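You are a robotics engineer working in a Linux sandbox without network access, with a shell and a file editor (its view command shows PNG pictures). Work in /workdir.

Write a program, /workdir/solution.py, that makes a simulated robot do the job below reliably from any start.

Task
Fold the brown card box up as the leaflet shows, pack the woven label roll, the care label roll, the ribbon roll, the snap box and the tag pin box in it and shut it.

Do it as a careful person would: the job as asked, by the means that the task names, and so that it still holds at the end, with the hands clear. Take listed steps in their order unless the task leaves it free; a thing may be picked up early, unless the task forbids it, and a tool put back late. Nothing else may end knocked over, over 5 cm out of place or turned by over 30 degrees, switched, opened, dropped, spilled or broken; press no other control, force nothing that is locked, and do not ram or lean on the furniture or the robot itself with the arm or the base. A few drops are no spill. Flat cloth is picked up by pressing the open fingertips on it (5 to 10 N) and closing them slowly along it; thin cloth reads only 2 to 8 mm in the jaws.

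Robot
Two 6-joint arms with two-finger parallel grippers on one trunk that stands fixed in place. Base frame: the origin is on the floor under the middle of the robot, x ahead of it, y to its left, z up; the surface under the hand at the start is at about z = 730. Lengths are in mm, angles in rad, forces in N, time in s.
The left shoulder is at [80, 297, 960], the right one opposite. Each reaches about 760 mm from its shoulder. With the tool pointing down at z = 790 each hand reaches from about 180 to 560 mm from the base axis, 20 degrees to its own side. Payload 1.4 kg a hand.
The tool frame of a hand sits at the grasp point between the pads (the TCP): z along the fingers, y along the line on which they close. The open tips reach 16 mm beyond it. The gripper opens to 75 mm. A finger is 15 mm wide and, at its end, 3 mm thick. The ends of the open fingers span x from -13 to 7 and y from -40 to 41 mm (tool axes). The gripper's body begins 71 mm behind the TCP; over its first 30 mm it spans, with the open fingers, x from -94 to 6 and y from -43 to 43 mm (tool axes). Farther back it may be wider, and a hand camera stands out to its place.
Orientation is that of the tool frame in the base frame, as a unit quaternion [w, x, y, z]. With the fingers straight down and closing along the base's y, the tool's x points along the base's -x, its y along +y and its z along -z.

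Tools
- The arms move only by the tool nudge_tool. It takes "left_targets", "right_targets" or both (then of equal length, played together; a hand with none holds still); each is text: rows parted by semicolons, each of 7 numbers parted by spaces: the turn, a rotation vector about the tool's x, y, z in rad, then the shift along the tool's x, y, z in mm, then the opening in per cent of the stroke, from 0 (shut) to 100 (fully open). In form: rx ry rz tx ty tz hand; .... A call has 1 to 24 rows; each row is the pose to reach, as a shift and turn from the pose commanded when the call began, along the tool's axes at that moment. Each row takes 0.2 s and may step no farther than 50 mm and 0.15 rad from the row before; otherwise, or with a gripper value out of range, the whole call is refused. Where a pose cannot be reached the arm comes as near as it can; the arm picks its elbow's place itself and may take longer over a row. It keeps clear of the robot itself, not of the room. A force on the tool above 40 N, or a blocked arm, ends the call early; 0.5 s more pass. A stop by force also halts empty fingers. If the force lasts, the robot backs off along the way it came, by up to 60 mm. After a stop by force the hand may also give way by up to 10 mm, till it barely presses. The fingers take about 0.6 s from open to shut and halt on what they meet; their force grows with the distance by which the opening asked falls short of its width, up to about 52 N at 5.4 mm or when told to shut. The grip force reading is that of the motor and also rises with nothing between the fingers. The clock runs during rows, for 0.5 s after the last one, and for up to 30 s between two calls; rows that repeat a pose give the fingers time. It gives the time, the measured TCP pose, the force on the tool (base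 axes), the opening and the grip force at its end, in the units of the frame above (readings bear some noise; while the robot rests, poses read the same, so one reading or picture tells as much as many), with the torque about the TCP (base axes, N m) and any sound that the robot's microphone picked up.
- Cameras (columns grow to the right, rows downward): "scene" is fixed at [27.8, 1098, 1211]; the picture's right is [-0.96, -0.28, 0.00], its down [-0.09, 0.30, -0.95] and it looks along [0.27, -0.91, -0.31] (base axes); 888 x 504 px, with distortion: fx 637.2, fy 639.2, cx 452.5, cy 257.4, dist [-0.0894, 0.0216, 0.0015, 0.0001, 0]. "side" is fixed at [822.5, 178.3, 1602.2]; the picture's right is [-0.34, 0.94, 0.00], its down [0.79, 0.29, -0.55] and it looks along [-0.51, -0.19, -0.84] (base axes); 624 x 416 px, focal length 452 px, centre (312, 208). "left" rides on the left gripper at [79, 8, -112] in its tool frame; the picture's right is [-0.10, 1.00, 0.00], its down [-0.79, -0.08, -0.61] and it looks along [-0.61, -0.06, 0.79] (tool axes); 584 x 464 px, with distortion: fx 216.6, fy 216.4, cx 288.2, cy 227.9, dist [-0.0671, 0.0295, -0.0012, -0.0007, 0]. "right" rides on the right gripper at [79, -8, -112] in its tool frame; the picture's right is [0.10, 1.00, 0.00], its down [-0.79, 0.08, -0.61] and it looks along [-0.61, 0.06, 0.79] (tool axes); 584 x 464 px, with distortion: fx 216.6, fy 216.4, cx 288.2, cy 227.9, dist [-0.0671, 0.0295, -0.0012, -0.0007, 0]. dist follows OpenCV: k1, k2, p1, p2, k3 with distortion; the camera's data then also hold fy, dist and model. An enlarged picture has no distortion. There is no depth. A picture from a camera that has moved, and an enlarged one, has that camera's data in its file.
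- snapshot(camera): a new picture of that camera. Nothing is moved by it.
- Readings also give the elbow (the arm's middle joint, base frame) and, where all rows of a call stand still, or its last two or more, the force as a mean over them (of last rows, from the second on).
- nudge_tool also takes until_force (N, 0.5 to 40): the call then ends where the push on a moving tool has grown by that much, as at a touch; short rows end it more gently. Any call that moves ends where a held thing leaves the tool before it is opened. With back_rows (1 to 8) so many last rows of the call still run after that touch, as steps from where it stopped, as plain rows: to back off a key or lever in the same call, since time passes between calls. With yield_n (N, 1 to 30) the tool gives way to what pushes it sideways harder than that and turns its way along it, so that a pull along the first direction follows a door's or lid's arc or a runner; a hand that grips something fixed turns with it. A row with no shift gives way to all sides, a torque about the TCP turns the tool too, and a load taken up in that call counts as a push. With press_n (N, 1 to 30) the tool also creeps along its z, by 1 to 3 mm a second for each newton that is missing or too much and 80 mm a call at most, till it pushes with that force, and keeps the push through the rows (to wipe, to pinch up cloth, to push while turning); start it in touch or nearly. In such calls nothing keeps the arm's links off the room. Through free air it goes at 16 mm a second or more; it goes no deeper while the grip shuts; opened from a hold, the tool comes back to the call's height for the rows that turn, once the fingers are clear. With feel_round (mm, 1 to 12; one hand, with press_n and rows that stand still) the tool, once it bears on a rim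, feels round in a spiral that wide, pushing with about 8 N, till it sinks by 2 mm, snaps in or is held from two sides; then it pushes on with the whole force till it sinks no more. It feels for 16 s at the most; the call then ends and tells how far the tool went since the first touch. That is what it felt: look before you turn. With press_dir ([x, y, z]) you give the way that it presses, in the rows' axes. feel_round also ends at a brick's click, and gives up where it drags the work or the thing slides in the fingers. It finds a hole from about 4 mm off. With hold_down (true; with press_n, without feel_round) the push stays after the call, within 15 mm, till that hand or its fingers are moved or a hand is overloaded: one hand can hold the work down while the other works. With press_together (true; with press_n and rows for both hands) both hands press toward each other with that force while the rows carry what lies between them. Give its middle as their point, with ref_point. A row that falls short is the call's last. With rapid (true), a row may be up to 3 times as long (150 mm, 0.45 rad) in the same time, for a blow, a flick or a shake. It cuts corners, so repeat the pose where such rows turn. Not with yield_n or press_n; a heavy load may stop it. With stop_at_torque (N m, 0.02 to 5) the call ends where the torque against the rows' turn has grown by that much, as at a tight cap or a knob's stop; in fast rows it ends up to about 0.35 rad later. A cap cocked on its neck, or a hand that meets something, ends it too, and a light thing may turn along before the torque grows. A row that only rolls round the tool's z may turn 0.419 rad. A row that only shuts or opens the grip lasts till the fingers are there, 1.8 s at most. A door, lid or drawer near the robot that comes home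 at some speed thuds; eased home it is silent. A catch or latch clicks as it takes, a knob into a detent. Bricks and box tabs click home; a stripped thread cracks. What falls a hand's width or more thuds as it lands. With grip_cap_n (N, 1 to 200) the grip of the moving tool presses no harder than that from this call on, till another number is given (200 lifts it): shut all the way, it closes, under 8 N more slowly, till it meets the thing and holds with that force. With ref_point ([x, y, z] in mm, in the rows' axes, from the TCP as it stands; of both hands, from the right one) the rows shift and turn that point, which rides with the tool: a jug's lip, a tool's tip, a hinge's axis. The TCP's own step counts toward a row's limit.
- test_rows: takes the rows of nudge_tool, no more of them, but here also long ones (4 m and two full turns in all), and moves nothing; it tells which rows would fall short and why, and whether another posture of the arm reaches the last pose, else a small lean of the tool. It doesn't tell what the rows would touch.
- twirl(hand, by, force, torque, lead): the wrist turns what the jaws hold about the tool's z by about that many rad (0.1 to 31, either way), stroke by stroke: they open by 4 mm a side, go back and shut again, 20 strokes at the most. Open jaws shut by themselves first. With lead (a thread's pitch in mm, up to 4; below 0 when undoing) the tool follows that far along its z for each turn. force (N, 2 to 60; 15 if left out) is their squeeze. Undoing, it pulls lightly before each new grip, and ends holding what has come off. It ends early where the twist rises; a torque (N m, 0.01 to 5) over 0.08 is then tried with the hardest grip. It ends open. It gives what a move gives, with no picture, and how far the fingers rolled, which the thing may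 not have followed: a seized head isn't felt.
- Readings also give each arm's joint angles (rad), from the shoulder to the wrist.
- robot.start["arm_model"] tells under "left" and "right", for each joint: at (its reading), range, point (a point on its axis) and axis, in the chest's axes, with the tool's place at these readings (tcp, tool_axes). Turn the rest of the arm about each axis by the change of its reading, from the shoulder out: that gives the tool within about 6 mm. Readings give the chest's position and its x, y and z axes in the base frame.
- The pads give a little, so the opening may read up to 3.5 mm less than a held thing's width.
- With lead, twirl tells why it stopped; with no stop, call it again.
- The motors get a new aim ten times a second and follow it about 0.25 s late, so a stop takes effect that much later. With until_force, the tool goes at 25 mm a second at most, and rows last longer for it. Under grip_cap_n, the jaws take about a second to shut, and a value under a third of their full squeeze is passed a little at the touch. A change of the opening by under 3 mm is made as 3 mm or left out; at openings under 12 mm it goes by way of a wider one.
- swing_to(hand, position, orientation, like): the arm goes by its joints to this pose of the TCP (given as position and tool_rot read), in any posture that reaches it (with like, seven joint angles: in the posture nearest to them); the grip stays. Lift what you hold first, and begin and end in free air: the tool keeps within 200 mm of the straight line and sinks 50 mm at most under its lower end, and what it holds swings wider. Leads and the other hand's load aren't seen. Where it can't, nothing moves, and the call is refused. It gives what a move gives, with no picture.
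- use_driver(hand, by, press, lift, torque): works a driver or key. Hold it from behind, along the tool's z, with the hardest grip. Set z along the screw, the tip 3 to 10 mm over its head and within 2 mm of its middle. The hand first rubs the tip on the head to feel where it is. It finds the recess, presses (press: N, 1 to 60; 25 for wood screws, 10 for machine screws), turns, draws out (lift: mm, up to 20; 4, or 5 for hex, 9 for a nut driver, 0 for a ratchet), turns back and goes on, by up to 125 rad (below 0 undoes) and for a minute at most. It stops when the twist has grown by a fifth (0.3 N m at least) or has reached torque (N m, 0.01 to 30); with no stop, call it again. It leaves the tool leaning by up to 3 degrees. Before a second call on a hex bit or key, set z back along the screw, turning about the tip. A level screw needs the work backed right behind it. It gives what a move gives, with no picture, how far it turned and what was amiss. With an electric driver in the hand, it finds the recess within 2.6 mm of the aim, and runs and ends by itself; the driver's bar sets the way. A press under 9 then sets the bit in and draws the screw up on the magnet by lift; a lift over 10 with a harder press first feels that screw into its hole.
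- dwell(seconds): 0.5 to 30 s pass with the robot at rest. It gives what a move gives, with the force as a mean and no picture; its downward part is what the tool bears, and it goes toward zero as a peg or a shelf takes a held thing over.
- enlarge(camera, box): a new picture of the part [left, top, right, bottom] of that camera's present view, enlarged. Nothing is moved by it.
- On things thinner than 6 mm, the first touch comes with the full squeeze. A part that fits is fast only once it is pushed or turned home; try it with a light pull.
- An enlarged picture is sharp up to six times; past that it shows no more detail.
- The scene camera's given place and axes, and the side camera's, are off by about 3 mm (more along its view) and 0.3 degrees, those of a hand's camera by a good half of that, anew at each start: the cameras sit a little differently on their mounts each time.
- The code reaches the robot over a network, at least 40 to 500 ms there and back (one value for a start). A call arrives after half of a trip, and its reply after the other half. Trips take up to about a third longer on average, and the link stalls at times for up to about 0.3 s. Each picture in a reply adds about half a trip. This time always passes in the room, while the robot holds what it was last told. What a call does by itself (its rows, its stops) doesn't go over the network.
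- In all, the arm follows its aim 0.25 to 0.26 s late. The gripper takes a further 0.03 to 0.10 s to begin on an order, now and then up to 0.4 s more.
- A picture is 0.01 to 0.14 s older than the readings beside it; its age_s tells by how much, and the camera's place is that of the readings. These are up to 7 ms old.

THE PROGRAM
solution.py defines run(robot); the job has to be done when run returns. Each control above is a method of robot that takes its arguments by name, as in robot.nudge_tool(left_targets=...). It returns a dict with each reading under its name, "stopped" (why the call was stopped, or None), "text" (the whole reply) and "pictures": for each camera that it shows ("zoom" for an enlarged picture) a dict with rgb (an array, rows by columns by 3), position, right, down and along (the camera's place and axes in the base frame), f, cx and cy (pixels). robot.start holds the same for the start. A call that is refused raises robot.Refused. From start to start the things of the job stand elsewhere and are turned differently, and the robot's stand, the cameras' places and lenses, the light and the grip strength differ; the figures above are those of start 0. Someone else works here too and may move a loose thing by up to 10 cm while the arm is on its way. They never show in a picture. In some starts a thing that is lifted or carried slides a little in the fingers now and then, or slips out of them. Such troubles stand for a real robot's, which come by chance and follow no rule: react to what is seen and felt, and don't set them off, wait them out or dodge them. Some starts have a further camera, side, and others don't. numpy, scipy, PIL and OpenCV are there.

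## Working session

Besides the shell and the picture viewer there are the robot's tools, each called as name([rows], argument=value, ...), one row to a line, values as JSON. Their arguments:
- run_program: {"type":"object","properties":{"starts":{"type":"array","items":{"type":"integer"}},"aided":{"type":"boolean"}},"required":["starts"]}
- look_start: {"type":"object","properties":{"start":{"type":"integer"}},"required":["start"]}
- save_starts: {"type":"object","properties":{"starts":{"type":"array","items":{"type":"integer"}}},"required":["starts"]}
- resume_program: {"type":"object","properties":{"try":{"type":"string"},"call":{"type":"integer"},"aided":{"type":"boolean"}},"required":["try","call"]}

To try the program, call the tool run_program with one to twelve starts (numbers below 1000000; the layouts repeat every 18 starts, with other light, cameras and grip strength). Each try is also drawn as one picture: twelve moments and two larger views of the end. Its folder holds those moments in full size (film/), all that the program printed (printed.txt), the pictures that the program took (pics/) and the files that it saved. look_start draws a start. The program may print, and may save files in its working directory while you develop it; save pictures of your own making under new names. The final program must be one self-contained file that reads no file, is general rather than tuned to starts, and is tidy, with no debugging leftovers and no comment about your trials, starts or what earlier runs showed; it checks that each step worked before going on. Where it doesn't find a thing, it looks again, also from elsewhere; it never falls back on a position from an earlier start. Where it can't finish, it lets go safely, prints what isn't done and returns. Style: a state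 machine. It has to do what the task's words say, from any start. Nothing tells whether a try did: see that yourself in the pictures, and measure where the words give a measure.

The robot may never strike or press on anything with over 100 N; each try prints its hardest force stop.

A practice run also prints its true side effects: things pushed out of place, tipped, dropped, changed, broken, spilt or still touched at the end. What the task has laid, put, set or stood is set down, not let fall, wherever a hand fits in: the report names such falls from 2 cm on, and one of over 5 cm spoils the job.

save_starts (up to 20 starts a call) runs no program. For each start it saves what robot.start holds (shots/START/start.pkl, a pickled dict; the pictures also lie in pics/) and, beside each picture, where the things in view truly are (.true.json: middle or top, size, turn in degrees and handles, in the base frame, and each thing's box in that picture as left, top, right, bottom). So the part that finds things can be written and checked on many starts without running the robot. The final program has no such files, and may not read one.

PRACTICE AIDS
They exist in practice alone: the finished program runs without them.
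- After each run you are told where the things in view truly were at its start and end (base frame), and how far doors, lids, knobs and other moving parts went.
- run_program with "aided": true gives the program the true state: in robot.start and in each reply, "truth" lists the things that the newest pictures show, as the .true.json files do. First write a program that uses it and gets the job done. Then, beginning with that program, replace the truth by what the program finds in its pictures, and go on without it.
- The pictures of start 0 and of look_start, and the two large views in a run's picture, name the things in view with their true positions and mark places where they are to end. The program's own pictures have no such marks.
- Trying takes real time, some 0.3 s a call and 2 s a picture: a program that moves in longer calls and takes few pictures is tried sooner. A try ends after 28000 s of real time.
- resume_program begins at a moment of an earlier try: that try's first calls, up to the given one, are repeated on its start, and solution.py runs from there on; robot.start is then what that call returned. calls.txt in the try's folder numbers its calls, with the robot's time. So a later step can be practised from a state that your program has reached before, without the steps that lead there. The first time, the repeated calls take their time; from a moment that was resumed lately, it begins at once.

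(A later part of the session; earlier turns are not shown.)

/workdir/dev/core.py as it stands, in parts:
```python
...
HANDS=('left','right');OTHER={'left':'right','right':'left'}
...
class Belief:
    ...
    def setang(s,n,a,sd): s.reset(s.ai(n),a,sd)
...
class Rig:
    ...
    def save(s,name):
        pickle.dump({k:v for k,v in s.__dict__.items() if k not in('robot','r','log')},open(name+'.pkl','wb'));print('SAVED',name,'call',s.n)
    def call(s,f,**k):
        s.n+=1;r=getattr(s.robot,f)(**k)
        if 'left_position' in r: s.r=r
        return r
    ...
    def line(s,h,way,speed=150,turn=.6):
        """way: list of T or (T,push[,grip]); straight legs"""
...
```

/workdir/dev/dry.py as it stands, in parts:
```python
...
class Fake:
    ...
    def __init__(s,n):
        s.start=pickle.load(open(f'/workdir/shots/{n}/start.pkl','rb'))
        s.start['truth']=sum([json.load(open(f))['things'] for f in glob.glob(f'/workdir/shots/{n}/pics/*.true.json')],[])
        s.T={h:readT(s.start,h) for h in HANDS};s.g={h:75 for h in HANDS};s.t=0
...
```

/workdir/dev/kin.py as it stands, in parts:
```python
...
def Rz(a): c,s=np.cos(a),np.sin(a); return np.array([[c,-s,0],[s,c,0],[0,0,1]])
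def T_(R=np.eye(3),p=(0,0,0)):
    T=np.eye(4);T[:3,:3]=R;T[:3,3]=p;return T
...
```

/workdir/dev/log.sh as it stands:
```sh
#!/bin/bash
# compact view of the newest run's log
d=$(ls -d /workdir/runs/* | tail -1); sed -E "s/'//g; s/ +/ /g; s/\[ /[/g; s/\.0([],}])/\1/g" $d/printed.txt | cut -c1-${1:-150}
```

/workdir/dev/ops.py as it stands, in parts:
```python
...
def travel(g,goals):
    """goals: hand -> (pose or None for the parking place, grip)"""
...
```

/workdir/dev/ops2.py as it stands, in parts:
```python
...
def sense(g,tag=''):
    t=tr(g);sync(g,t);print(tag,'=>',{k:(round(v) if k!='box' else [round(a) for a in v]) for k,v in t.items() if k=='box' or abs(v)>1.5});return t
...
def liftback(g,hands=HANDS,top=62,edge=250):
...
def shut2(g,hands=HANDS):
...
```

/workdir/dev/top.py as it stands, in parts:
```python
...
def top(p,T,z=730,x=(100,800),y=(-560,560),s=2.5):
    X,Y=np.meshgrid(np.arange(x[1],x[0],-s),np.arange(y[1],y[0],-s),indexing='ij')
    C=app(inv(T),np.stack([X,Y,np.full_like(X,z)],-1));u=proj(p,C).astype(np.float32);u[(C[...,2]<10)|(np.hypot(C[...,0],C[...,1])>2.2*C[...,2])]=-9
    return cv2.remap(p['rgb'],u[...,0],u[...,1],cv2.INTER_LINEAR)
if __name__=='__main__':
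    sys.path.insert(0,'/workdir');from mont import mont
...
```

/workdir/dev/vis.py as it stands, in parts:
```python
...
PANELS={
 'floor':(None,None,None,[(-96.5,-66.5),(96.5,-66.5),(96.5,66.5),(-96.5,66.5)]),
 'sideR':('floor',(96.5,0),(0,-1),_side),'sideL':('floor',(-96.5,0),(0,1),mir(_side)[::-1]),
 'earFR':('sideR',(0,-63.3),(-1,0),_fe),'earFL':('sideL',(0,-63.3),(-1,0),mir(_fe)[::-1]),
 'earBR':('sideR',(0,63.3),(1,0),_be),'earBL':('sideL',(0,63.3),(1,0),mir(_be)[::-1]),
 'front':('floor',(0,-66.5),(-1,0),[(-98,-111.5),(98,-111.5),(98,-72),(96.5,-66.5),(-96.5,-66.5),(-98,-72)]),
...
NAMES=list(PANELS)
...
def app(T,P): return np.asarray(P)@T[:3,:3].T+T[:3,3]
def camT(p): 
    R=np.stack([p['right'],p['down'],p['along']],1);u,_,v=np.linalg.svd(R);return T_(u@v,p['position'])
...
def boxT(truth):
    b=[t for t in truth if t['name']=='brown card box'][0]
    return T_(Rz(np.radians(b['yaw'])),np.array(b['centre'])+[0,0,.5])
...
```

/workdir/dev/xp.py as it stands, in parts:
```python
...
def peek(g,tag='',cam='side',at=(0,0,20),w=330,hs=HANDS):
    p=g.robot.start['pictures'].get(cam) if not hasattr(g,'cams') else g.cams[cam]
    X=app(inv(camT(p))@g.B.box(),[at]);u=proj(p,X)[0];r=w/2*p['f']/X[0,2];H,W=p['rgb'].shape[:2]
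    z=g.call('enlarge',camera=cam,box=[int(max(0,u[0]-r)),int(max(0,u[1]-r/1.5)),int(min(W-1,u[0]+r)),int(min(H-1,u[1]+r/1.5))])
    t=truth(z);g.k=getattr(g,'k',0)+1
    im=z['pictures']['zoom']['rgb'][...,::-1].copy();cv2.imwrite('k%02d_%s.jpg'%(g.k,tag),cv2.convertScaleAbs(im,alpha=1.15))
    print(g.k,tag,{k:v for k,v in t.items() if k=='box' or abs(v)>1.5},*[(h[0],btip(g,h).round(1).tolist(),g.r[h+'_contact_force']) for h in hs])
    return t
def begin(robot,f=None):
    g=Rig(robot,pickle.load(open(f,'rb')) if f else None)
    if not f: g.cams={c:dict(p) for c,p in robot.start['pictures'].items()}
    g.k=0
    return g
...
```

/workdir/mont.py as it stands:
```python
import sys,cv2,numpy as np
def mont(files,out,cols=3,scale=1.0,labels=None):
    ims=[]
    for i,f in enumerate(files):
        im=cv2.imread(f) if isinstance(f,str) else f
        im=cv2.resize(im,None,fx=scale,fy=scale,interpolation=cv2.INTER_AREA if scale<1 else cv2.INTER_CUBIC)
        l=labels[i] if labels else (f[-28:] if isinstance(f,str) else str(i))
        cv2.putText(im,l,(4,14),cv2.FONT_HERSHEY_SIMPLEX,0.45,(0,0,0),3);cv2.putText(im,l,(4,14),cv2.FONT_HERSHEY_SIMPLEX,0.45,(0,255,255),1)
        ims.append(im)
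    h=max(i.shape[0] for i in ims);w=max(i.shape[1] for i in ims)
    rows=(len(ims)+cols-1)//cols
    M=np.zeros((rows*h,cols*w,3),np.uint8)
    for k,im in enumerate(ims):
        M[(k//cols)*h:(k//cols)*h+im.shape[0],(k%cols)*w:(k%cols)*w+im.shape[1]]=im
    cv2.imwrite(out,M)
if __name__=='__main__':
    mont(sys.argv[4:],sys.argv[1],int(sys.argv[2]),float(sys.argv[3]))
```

```bash
cd /workdir; for r in 056 057 058; do echo "## $r"; sed -E "s/'//g; s/ +/ /g; s/\[ /[/g; s/\.0([],}])/\1/g" runs/${r}_start4/printed.txt | cut -c1-190 | grep -v '^ *$' | tail -22; done
```

```text
## 056
look 0.95 345 box err [0.5 0.8] -0.5 {}
gripped {box: [351, 21, 731, -167, 0], flap: 97.6, lid: -0.7, sideL: 91.4, inner: 93.8, front: 90.4, wingR: 76.1, wingL: 79.4} [-67.2 -59.1 34.5] [-67.2 -68.1 34.4] [1.5, 2.4, 14.3] 9.0 36.1
up39 {lid: 3.7} [-0.8 195.6 97.5] [-0.8 195.6 97.5] [0.6, -5.1, 2] 0.0 40.4
up55 {box: [351, 21, 732, -167, 0], lid: 9.1, top: 86.9} [0.8 133.2 126.1] [0.8 133.2 126.1] [0.5, -2.1, -1.2] 0.0 40.2
up70 {} [1.4 95. 141.1] [1.4 95. 141.1] [-1.1, -2.3, -1.1] 0.0 40.1
up86 {} [0.1 57.4 145.3] [0.1 57.4 145.3] [-3.8, -2.8, -0.4] 0.0 40.8
up90 {box: [350, 21, 732, -167, 0], lid: 9.4} [0.2 47. 145. ] [0.2 47. 145. ] [-2.7, -3.2, -0.5] 0.0 40.1
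SAVED up call 434
lid37 {lid: 37.4} [1.7 3.2 122.8] [1.7 3.2 122.8] [-4.2, -4.1, 1] 0.0 40.3
SAVED free call 437
lid45 {box: [348, 29, 731, -168, 0], lid: 41.9, top: 86.3, front: 89.4, inner: 92.7, back: 90.8} [1.1 -8.3 115.3] [1.1 -8.3 115.3] [-3.3, -4.2, 3] 0.0 39.9
lid55 {box: [348, 35, 731, -168, 0]} [0.3 -14.9 113.9] [0.3 -14.9 113.9] [-2.2, -4.7, 7.3] 0.0 40.3
lid65 {} [0.4 -15.9 112.8] [0.4 -15.9 112.8] [-1.7, -7, 14] 0.0 40.2
lid75 {} [0.5 -16.2 111.4] [0.5 -16.2 111.4] [0.3, -7.1, 21] 0.0 40.0
lid85 {wingL: 75.7, wingR: 74.9, sideL: 89.8} [1.2 -16.7 109.5] [1.2 -16.7 109.5] [2.5, -4.6, 28.1] 0.0 39.9
lid90 {wingL: 73, wingR: 73.5, sideL: 88.7} [1.6 -16.9 107.9] [1.6 -16.9 107.9] [3.4, -5.7, 30.1] 0.0 40.0
pressed {} [3. -16.1 102.9] [3. -16.1 102.9] [1.1, -7.1, 32.6] 0.0 39.7
1 pressed {box: [348, 35, 731, -168, 0], flap: 97.5, lid: 42.9, top: 86.3, wingL: 73, front: 89.3, wingR: 73.5, inner: 92.8, back: 91.2, sideL: 88.7} (l, [-81.6, -135.5, 52.3], [2.4, -1.1, -
free {box: [341, 86, 731, -172, 0], lid: 21.4, earBL: 98.5, earFR: 89.6} [-3.8 -27.3 173.6] [-3.8 -27.3 173.6] [-5.7, -4.9, -2.9] 0.0 40.3
 => {box: [341, 86, 731, -172, 0], top: 86, front: 89, inner: 93, earFR: 90, flap: 98, wingR: 74}
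2 lid {box: [341, 86, 731, -172, 0], top: 86.3, front: 89.4, inner: 92.8, earFR: 89.6, earFL: 89.6, flap: 97.5} (l, [15.8, -258.4, 219.6], [1.7, -0.8, 0.8]) (r, [115, 412.4, 219.2], [3, 1.1,
SAVED shut call 457
## 057
look 0.95 336 box err [0.7 1.2] -0.5 {}
gripped {box: [352, 19, 731, -167, 0], lid: -0.6, sideL: 91.4, inner: 93.7, front: 90.6, wingL: 97.7, wingR: 87.9} [-67.1 -59.4 34.5] [-67.1 -68.4 34.4] [2.1, 1.5, 14.8] 9.0 35.9
up39 {lid: 3.6} [-0.9 197.3 96.9] [-0.9 197.3 96.9] [0.4, -6.4, 2.7] 0.0 39.8
up55 {box: [352, 19, 732, -167, 0], lid: 9.2, top: 86.7} [-0.4 130.8 126.9] [-0.4 130.8 126.9] [0.6, -1.2, -1.3] 0.0 40.2
up70 {} [0.7 93.3 141.9] [0.7 93.3 141.9] [-0.9, -1.9, -2.7] 0.0 40.1
up86 {} [0.2 54.3 146.8] [0.2 54.3 146.8] [-3.4, -2.4, 0.1] 0.0 40.3
up90 {box: [351, 19, 732, -167, 0], lid: 9.5} [-0.8 45.9 147.2] [-0.8 45.9 147.2] [-3.7, -3.1, 0.5] 0.0 40.2
SAVED up call 464
lid37 {lid: 38.4} [2. 0.6 123.6] [2. 0.6 123.6] [-3.7, -3.6, 2.1] 0.0 40.0
SAVED free call 467
lid45 {box: [351, 26, 731, -168, 0], lid: 44.5, top: 86.1, front: 89.4, inner: 93, back: 90.7} [-0.5 -10.3 113.4] [-0.5 -10.3 113.4] [-3.5, -3.3, 1.1] 0.0 40.2
lid55 {lid: 54.6, earFR: 89.6} [-0.2 -20.4 99.8] [-0.2 -20.4 99.8] [-3.9, -3, 0.8] 0.0 39.8
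lid65 {lid: 65.6} [0. -28.2 83.2] [0. -28.2 83.2] [-3.5, -2.8, 1.5] 0.0 40.4
lid75 {lid: 76.1, flap: 97.9} [-0.3 -32.6 67.7] [-0.3 -32.6 67.7] [-1, -0.1, 2.8] 0.0 40.0
lid85 {box: [352, 23, 731, -168, 0], lid: 88.5, flap: 97.5} [0.3 -32.3 47.9] [0.3 -32.3 47.9] [-0.3, 0.6, 3] 0.0 40.2
lid90 {lid: 92.5, sideL: 91.2} [0. -31.8 41.1] [0. -31.8 41.1] [0.8, -0.1, 2.2] 0.0 39.3
pressed {} [0.3 -31.6 39.9] [0.3 -31.6 39.9] [-1.6, -1.4, 9.7] 0.0 39.9
1 pressed {box: [352, 23, 731, -168, 0], lid: 92.7, top: 86.1, flap: 97.5, inner: 93, front: 89.4, earFR: 89.6, back: 90.6, wingL: 97.7, sideL: 91.2} (l, [-80.4, -135.9, 51.5], [4.1, -2.2, -
free {box: [343, 72, 731, -169, 0], lid: 53.5, wingR: 87.9, earBL: 89.3} [-1.7 -30.9 176.5] [-1.7 -30.9 176.5] [-4.6, -4.2, -1.7] 0.0 40.4
 => {box: [343, 72, 731, -169, 0], top: 86, front: 89, inner: 93, earFR: 90, flap: 98, sideL: 91}
2 lid {box: [343, 72, 731, -169, 0], top: 86.1, front: 89.4, inner: 93, earFR: 89.6, earFL: 89.6, flap: 97.5} (l, [0.1, -272.7, 219.3], [2.1, -0.1, 0.9]) (r, [135.6, 391.1, 223.3], [0.7, -0.
SAVED shut call 487
## 058
up {box: [371, 12, 732, -174, 0], flap: 69.9, lid: 10.7, top: 87.6, front: 90.1, sideL: 89.1, wingL: 90.1, wingR: 23.6} [-1. 44. 147.5] [-1. 44. 147.5] [-2.8, -4.4, -0.4] 0.0 40.0
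lid30 {box: [371, 12, 731, -174, 0], lid: 28.5, front: 89.6, back: 90.7} [-5.4 79.9 89.2] [1.7 30.1 113.3] [0.9, -0.8, 3.3] 55.8 0.0
lid54 {box: [370, 147, 731, -179, 0], lid: 11.1, top: 86.5, back: 46, earBR: 92.5, inner: 92.6, sideR: 89.6} [4.9 91.1 37.7] [13.6 23.6 69.1] [-1.7, -1.6, 1.1] 75.0 0.1
lid66 {box: [370, 151, 731, -178, 0], back: 46.7} [2.4 85.8 25.9] [11.1 18. 56.7] [-0.9, -2, 0.7] 75.0 0.1
look 0.97 175 box err [0.2 -0.4] -0.2 {}
SAVED lid66 call 435
near {front: 89.3, earFR: 89.6} [1.1 -71.3 79.1] [1.1 -71.3 79.1] [-0.2, 0.7, 1] 0.0 12.9
l66 a88 {box: [344, 271, 732, -168, 0], lid: 11.8, back: 51.8, earBL: 91.7, earBR: 92.5, sideL: 89} [2.1 -49.6 72.3] [2.1 -49.6 72.3] [-0.8, 0.1, 1.9] 0.0 12.7
 h [5. 82. 24.] [15. 15. 55.] [-2.7, -3.1, -0.2]
l66 a106 {box: [345, 276, 732, -170, 1], back: 53.3, sideR: 89.6} [3. -27. 75.2] [3. -27. 75.2] [-0.4, 0.4, 1.1] 0.0 12.8
 h [5. 68. 29.] [15. 1. 62.] [-2.4, -3.2, 1.2]
l75 a104 {box: [345, 278, 731, -170, 0], back: 51.8} [1.8 -32.5 59.5] [1.8 -32.5 59.5] [0.3, -0.9, 1] 0.0 12.9
 h [7. 69. 13.] [17. 2. 45.] [-0.8, -1.9, 1.3]
l84 a100 {back: 48.9} [2.9 -35.5 55.6] [2.9 -35.5 55.6] [-1.9, 0.6, 1.1] 0.0 12.6
 h [10. 77. -0.] [20. 9. 29.] [-0.9, -3.4, 9.7]
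l88 a92 {} [0.7 -51.8 50.1] [0.7 -51.8 50.1] [-0.7, -1, 0.1] 0.0 12.7
 h [9. 80. -2.] [18. 12. 27.] [-0.7, 1.1, 12.4]
pressed {box: [345, 278, 732, -170, 0], top: 86.5, inner: 92.6} [8.6 80. -2. ] [17.6 12.4 27. ] [-3.4, 1.2, 16.4] 74.1 0.2
free {box: [344, 279, 731, -170, 0], flap: 69.7, lid: 11.1, back: 45.7} [12.3 111.6 89. ] [22.8 46. 123.9] [1.6, 2.6, -1] 75.0 0.0
 => {box: [344, 279, 731, -170, 0], top: 86, earFR: 90, inner: 93, front: 89, sideR: 90, flap: 70, earBR: 92, wingR: 24}
1 lid {box: [344, 279, 731, -170, 0], top: 86.5, earFR: 89.6, inner: 92.6, front: 89.3, sideR: 89.6, earFL: 89.6, flap: 69.7, earBR: 92.5} (l, [42.4, -72.5, 223.2], [0, -0.1, -0.7]) (r, [165
SAVED shut call 455
```

```bash
cd /workdir; cat > solution.py <<'E'
import sys;sys.path.insert(0,'/workdir/dev')
from ops2 import *
def run(robot):
    g=begin(robot,'/workdir/runs/059_start4/ears.pkl')
    liftback(g,top=54);g.B.setang("back",27,5);g.B.setang('lid',0,3);sense(g);g.save('lifted')
    shut2(g)
    travel(g,{h:(None,0) for h in HANDS});g.call('dwell',seconds=10);sense(g);peek(g,'lid');g.save('shut')
    print(' '*2500)
E
python3 dev/dry.py 4
```

```text
liftback right ('wingL', 0, -15, -1) score 25 25 gap 35 [ 30. -25.   2.] [ 0.2 -0.2 -1. ]
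shutlid right (0, 0.3, -1) (0, 0, -1) score 25 -0 gap 76
dry ok
```

resume_program(try="059_start4", call=434, aided=true)

```text
start 4: the program ran to its end; ended at 751 s after 53 calls; force stops 0; side effects: none; picture: runs/060_start4/film.png
truly, at the start (base frame, mm): brown card box middle [379.0, 28.0, 731.0], turned 177.0 degrees; woven label roll middle [491.0, -284.0, 739.0], turned 12.0 degrees; brown card box inside top [379.0, 26.0, 733.0], turned 177.0 degrees; care label roll middle [602.0, -163.0, 740.0], turned -83.0 degrees; ribbon roll middle [576.0, 24.0, 738.0], turned -171.0 degrees; snap box middle [693.0, 242.0, 740.0], turned 122.0 degrees; tag pin box middle [600.0, 123.0, 740.0], turned -125.0 degrees; brown card box wall top middle [384.0, 143.0, 731.0], turned to -0.0 degrees (shut 90.0, open 0.0); brown card box inner wall middle [386.0, 168.0, 731.0], turned to 0.0 degrees (shut 90.0, open 0.0); brown card box front wall middle [383.0, 117.0, 731.0], turned to -0.0 degrees (shut 90.0, open 0.0); brown card box right front ear middle [264.0, 125.0, 731.0], turned to -0.0 degrees (shut 90.0, open 0.0); brown card box left front ear middle [502.0, 114.0, 731.0], turned to -0.0 degrees (shut 90.0, open 0.0); brown card box right side middle [260.0, 33.0, 731.0], turned to 0.0 degrees (shut 90.0, open 0.0); brown card box left side middle [498.0, 22.0, 731.0], turned to 0.0 degrees (shut 90.0, open 0.0); brown card box back wall middle [375.0, -62.0, 731.0], turned to -0.0 degrees (shut 90.0, open 0.0); brown card box right back ear middle [256.0, -56.0, 731.0], turned to 0.0 degrees (shut 90.0, open 0.0)
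truly, at the end (base frame, mm): brown card box middle [365.0, 11.0, 731.0], turned -174.0 degrees; woven label roll middle [491.0, -286.0, 739.0], turned 12.0 degrees; brown card box inside top [365.0, 9.0, 733.0], turned -174.0 degrees; care label roll middle [602.0, -163.0, 740.0], turned -83.0 degrees; ribbon roll middle [582.0, 23.0, 738.0], turned -172.0 degrees; snap box middle [693.0, 242.0, 740.0], turned 122.0 degrees; tag pin box middle [600.0, 123.0, 740.0], turned -125.0 degrees; small square tray middle [370.0, 410.0, 741.0], turned -90.0 degrees; spare label bundle middle [335.0, 522.0, 742.0], turned -84.0 degrees; thread reel middle [415.0, 520.0, 757.0], turned 90.0 degrees; brown card box wall top middle [359.0, 74.0, 777.0], turned to 86.4 degrees (shut 90.0, open 0.0); brown card box front wall middle [358.0, 78.0, 754.0], turned to 89.3 degrees (shut 90.0, open 0.0); brown card box inner wall middle [359.0, 70.0, 755.0], turned to 92.7 degrees (shut 90.0, open 0.0); brown card box right back ear middle [300.0, -59.0, 754.0], turned to 90.4 degrees (shut 90.0, open 0.0); brown card box lid flap middle [360.0, 66.0, 757.0], turned to 86.4 degrees (shut 90.0, open 0.0); brown card box left front ear middle [427.0, 81.0, 754.0], turned to 89.6 degrees (shut 90.0, open 0.0)
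truly, parts that move: brown card box wall top turns from 90 (shut) to 0 (open) degrees: -0 at the start, -0 to 86.4 on the way, 86.4 at the end; brown card box inner wall turns from 90 (shut) to 0 (open) degrees: 0 at the start, 0 to 92.8 on the way, 92.7 at the end; brown card box front wall turns from 90 (shut) to 0 (open) degrees: -0 at the start, -0 to 90.6 on the way, 89.3 at the end; brown card box right front ear turns from 90 (shut) to 0 (open) degrees: -0 at the start, -0 to 90.1 on the way, 89.6 at the end; brown card box left front ear turns from 90 (shut) to 0 (open) degrees: -0 at the start, -0 to 89.6 on the way, 89.6 at the end; brown card box right side turns from 90 (shut) to 0 (open) degrees: 0 at the start, 0 to 89.7 on the way, 89.6 at the end; brown card box left side turns from 90 (shut) to 0 (open) degrees: 0 at the start, 0 to 89.8 on the way, 89.7 at the end; brown card box back wall turns from 90 (shut) to 0 (open) degrees: -0 at the start, -0.3 to 90.7 on the way, 87.3 at the end
```

```bash
cd /workdir; dev/log.sh 170 | head -70
```

```text
liftback right (wingL, 0, -15, -1) score 25 25 gap 35 [30. -25. 2.] [0.2 -0.2 -1. ]
look 0.99 195 box err [0. -0.4] -0.4 {earFL: -8}
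gripped {wingL: 89.5, lid: -0.1, earBR: 94.2, earFL: 89.6, flap: 75.8} [-93.1 171.4 4.8] [-90.4 171.4 4.8] [-1, 0.8, 3.5] 2.7 18.2
b18 {box: [365, 12, 733, -176, 1], lid: -2.9, earBL: 95.5} [-92.8 160.4 40.5] [-90.1 160.4 40.5] [-1.3, -1.5, -6] 2.7 18.1
b36 {box: [365, 12, 733, -175, 2]} [-93. 141.5 66.7] [-90.3 141.5 66.7] [-4.1, -4.2, -4.8] 2.7 18.0
b54 {box: [366, 14, 731, -174, 0]} [-95.6 111. 83.9] [-92.9 111.1 83.9] [-3.7, -7, -4] 2.7 18.3
 => {box: [366, 14, 731, -174, 0], top: 86, wingL: 90, inner: 93, front: 89, sideR: 90, earBR: 94, flap: 76, earFL: 90}
SAVED lifted call 449
shutlid right (0, 0.3, -1) (0, 0, -1) score 25 -0 gap 76
look 0.98 545 box err [0.9 0.2] -0.3 {}
pressing {flap: 75.8, lid: -0.7, earFR: 89.6, wingR: 96.2, wingL: 90.3} [1.9 -64.4 46.1] [1.9 -64.4 46.1] [-0.3, 1.2, 19.1] 0.0 23.1
up {box: [367, 14, 731, -174, 0], front: 90.6, lid: 12, earFR: 90.1} [-1.6 44.2 148.8] [-1.6 44.2 148.8] [-3.5, -4, -0.3] 0.0 39.7
lid30 {lid: 30.6, back: 90.7} [-5.2 78.1 90.7] [2.3 28.3 114.8] [0.6, -0.6, 3.2] 55.8 0.1
lid50 {lid: 48.6, earBR: 94.5, earBL: 95.5} [-4.7 84.6 54.2] [5.2 18.8 88.1] [-0.2, -0.7, 3.3] 74.7 0.2
lid66 {lid: 67, front: 89.4, wingR: 96.1} [-4.7 74.2 37.1] [5.1 7.9 70.9] [0.5, -1.2, 3.9] 75.0 0.9
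look 0.97 203 box err [0.5 0.6] -0.1 {}
SAVED lid66 call 467
near {lid: 67.5, earFR: 89.6} [0.8 -71.1 74.7] [0.8 -71.1 74.7] [-2.8, 0.7, 0.8] 0.0 23.9
l66 a88 {box: [367, 13, 731, -174, 0], flap: 77.5, lid: 69.8} [-2. -61.2 71.2] [-2. -61.2 71.2] [-2.2, 3.3, 1.3] 0.0 23.8
 h [-3. 73. 35.] [6. 7. 69.] [-3.3, -1.8, 3.2]
l66 a106 {flap: 106} [-2.2 -50.9 68. ] [-2.2 -50.9 68. ] [-4, 4.8, -0.3] 0.0 23.5
 h [-4. 72. 35.] [6. 6. 69.] [-2.6, -5, 2.2]
l75 a104 {flap: 102, back: 89.8, lid: 81.5} [-3.5 -55.8 47.7] [-3.5 -55.8 47.7] [-0.5, 0.7, 0.2] 0.0 23.0
 h [-4. 70. 24.] [6. 4. 57.] [1, -2.2, 5.3]
l84 a100 {box: [365, 11, 731, -174, 0], back: 89, lid: 94.1, flap: 85.9, earBR: 91.4, earBL: 90.7} [-4.5 -50.3 48.7] [-4.5 -50.3 48.7] [-2, 0.4, 1.3] 0.0 23.8
 h [-0. 74. 11.] [9. 7. 42.] [0.8, -1.6, 9.2]
l88 a92 {back: 89.4, flap: 86.4} [-6.5 -52. 48.8] [-6.5 -52. 48.8] [1.2, -1.4, -0.3] 0.0 24.0
 h [1. 75. 10.] [10. 7. 41.] [0, -0.5, 14.5]
pressed {back: 90.6, lid: 92.5, wingR: 95.8, flap: 87.8, wingL: 90.3} [1.3 74.9 7.7] [10. 7.5 39.5] [-1.7, -2.4, 21.4] 75.0 1.3
free {back: 87.3, inner: 92.7, flap: 86.4, lid: 93.1, earBR: 90.4, earFR: 89.6} [11.3 112.5 87.9] [21.9 47.3 122.7] [2.2, 1, -0.5] 74.7 0.0
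 => {box: [365, 11, 731, -174, 0], top: 86, front: 89, earFR: 90, inner: 93, earBR: 90, flap: 86}
1 lid {box: [365, 11, 731, -174, 0], top: 86.4, front: 89.3, earFR: 89.6, inner: 92.7, earBR: 90.4, flap: 86.4} (l, [35.6, -337, 220.2], [-0.1, -0.8, -0.4]) (r, [117.2, 3
SAVED shut call 487
 
```

View /workdir/runs/060_start4/k01_lid.jpg

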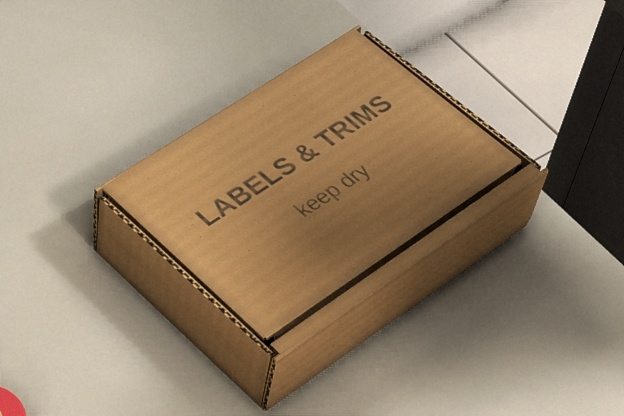

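```bash
cd /workdir
cat runs/060_start4/calls.txt | tail -5; ls runs/060_start4
```

```text
483 736.5 s enlarge
484 739.2 s nudge_tool
485 750.0 s dwell
486 750.2 s enlarge
487 750.6 s enlarge
calls.txt
film
film.png
k01_lid.jpg
lid66.pkl
lifted.pkl
pics
printed.txt
shut.pkl
solution.py
```

```bash
cd /workdir; cat > dev/layouts.py <<'E'
import sys,json,glob;sys.path.insert(0,'/workdir/dev')
from vis import *
def things(n):
    o={}
    for f in sorted(glob.glob(f'/workdir/shots/{n}/pics/*.true.json')):
        for t in json.load(open(f))['things']: o[t['name']]=t
    return o
if __name__=='__main__':
    ims=[];names={}
    for n in range(18):
        o=things(n);im=np.full((260,400,3),255,np.uint8);px=lambda P:np.round(np.c_[200-np.array(P)[:,1]/3.2,290-np.array(P)[:,0]/3.2]).astype(np.int32)
        T=boxT(list(o.values()));W=T_(Rz(np.radians(185 if n!=11 else -5)),[390,15 if n!=11 else -15,0])
        for M,c in((W,(200,200,200)),(T,(30,90,160))):
            for k in NAMES: cv2.polylines(im,[px(app(M,np.c_[PANELS[k][3],np.zeros(len(PANELS[k][3]))]))],True,c,1)
        for k,t in o.items():
            if k.startswith('brown'): continue
            names.setdefault(k,[]).append(t.get('size'))
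            c=t.get('centre') or t.get('top');s=t.get('size',[20,20]);R=Rz(np.radians(t.get('yaw',0)))
            col={'woven label roll':(0,0,0),'care label roll':(150,150,0),'ribbon roll':(0,0,255),'snap box':(255,0,0),'tag pin box':(0,160,0)}.get(k)
            P=px(np.array([[a*s[0]/2,b*s[1]/2,0] for a,b in((1,1),(1,-1),(-1,-1),(-1,1))])@R.T+c)
            cv2.fillPoly(im,[P],col) if col else cv2.polylines(im,[P],True,(255,0,255),1)
        for y in(300,-300): cv2.circle(im,tuple(px([[60,y]])[0].tolist()),int(486/3.2),(200,230,200))
        cv2.putText(im,str(n),(3,20),0,.7,(0,0,0),2);cv2.rectangle(im,(0,0),(399,259),0);ims.append(im)
    cv2.imwrite('v/layouts.png',np.vstack([np.hstack(ims[i:i+4]+[ims[0]*0]*(4-len(ims[i:i+4]))) for i in range(0,18,4)]))
    for k,v in names.items(): print(k,len(v),v[0],v[-1])
E
python3 dev/layouts.py
```

```text
woven label roll 18 [46.0, 46.0, 18.0] [46.0, 46.0, 18.0]
care label roll 18 [46.0, 46.0, 20.0] [46.0, 46.0, 20.0]
ribbon roll 18 [42.0, 42.0, 17.0] [42.0, 42.0, 17.0]
snap box 18 [52.0, 36.0, 20.0] [52.0, 36.0, 20.0]
tag pin box 18 [52.0, 36.0, 20.0] [52.0, 36.0, 20.0]
small square tray 6 [110.0, 100.0, 22.0] [110.0, 100.0, 22.0]
spare label bundle 3 [28.0, 45.0, 24.0] [28.0, 45.0, 24.0]
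thread reel 3 [31.0, 31.0, 55.0] [31.0, 31.0, 55.0]
folded yellow t-shirt 1 [189.0, 229.0, 21.0] [189.0, 229.0, 21.0]
```

View /workdir/v/layouts.png

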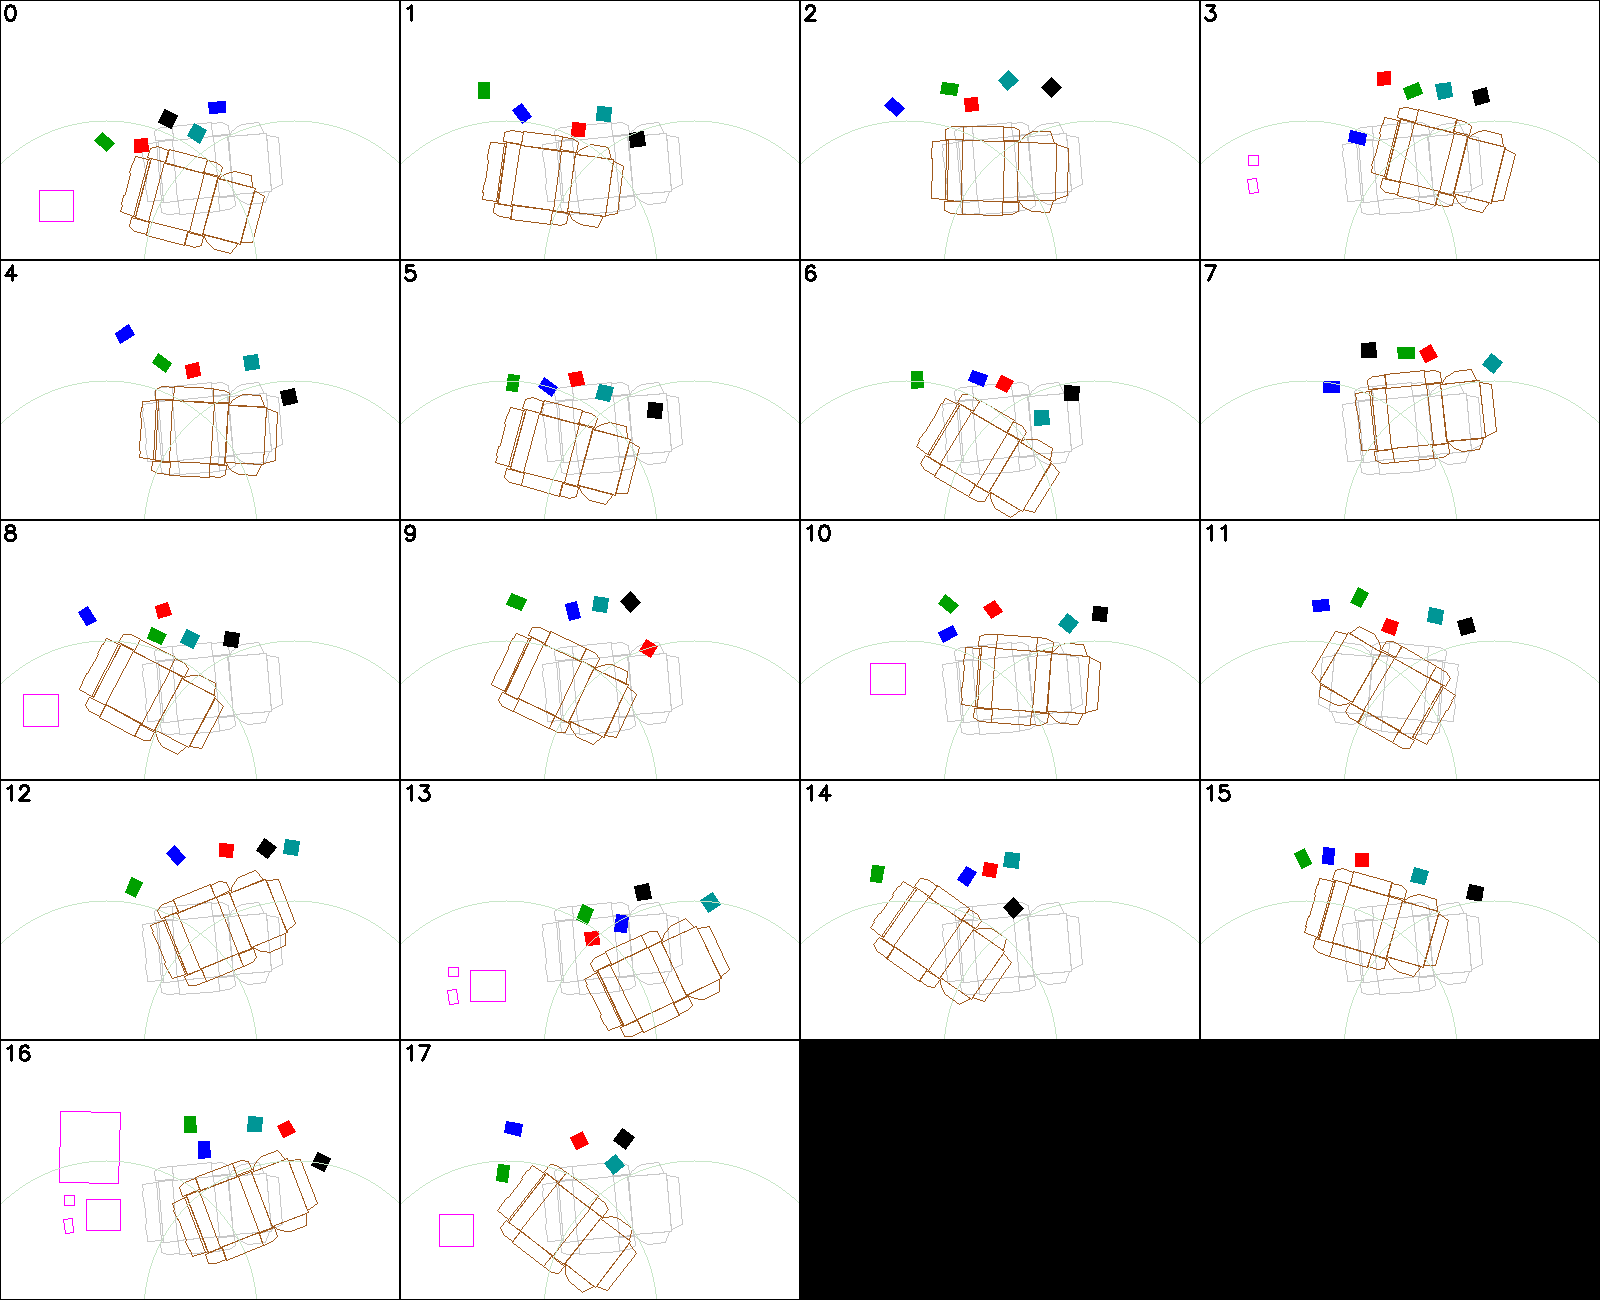

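```bash
cd /workdir; cat dev/top.py; ls runs/060_start4/pics | head -8; ls runs/060_start4/pics | wc -l; ls shots/12/pics; python3 -c "import black" ; python3 -c "import yapf"; python3 -c "import autopep8"; python3 --version; python3 -c "import pyflakes"; cat shots/12/pics/000_left.json | head -c 600
```

```text
import sys;sys.path.insert(0,'/workdir/dev')
from vis import *
import pickle
def top(p,T,z=730,x=(100,800),y=(-560,560),s=2.5):
    X,Y=np.meshgrid(np.arange(x[1],x[0],-s),np.arange(y[1],y[0],-s),indexing='ij')
    C=app(inv(T),np.stack([X,Y,np.full_like(X,z)],-1));u=proj(p,C).astype(np.float32);u[(C[...,2]<10)|(np.hypot(C[...,0],C[...,1])>2.2*C[...,2])]=-9
    return cv2.remap(p['rgb'],u[...,0],u[...,1],cv2.INTER_LINEAR)
if __name__=='__main__':
    sys.path.insert(0,'/workdir');from mont import mont
    ims=[];L=[]
    for n in sys.argv[2:]:
        st=pickle.load(open(f'/workdir/shots/{n}/start.pkl','rb'))
        for c in sys.argv[1].split(','):
            p=st['pictures'][c];im=top(p,camT(p))[...,::-1].copy()
            for x in (200,300,400): cv2.line(im,(0,int((800-x)/2.5)),(12,int((800-x)/2.5)),(0,0,255),1)
            ims.append(im);L.append(n+c)
    mont(ims,'/workdir/v/a.png',3,1,L)
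493_zoom.json
493_zoom.png
497_right.json
497_right.png
500_zoom.json
500_zoom.png
502_zoom.json
502_zoom.png
50
000_left.json
000_left.png
000_left.true.json
000_right.json
000_right.png
000_right.true.json
000_scene.json
000_scene.png
000_scene.true.json
000_side.json
000_side.png
000_side.true.json
Python 3.13.15
{"position": [228.3, 138.0, 1095.1], "right": [0.1108, 0.9939, 0.004], "down": [0.7786, -0.0893, 0.6211], "along": [0.6177, -0.0657, -0.7836], "f": 216.6, "cx": 288.2, "cy": 227.9, "fy": 216.4, "dist": [-0.0671, 0.0295, -0.0012, -0.0007, 0], "model": "radial", "age_s": 0.034}Traceback (most recent call last):
  File "<string>", line 1, in <module>
    import black
ModuleNotFoundError: No module named 'black'
Traceback (most recent call last):
  File "<string>", line 1, in <module>
    import yapf
ModuleNotFoundError: No module named 'yapf'
Traceback (most recent call last):
  File "<string>", line 1, in <module>
    import autopep8
ModuleNotFoundError: No module named 'autopep8'
Traceback (most recent call last):
  File "<string>", line 1, in <module>
    import pyflakes
ModuleNotFoundError: No module named 'pyflakes'
```

```bash
cd /workdir; python3 - <<'E'
import sys;sys.path.insert(0,'dev');sys.path.insert(0,'.')
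from top import *
from mont import mont
ims=[];L=[]
for n in (0,1,3,7,9,11,12,13,14,15,16,17):
    st=pickle.load(open(f'shots/{n}/start.pkl','rb'));P=st['pictures'];c='side' if 'side' in P else 'scene'
    im=top(P[c],camT(P[c]),x=(50,850),y=(-600,600),s=3)[...,::-1].copy()
    for x in (200,300,400): cv2.line(im,(0,int((850-x)/3)),(400,int((850-x)/3)),(0,0,255),1)
    ims.append(im);L.append(f'{n}{c}')
mont(ims,'v/a.png',4,1,L)
E
```

```text
(no output)
```

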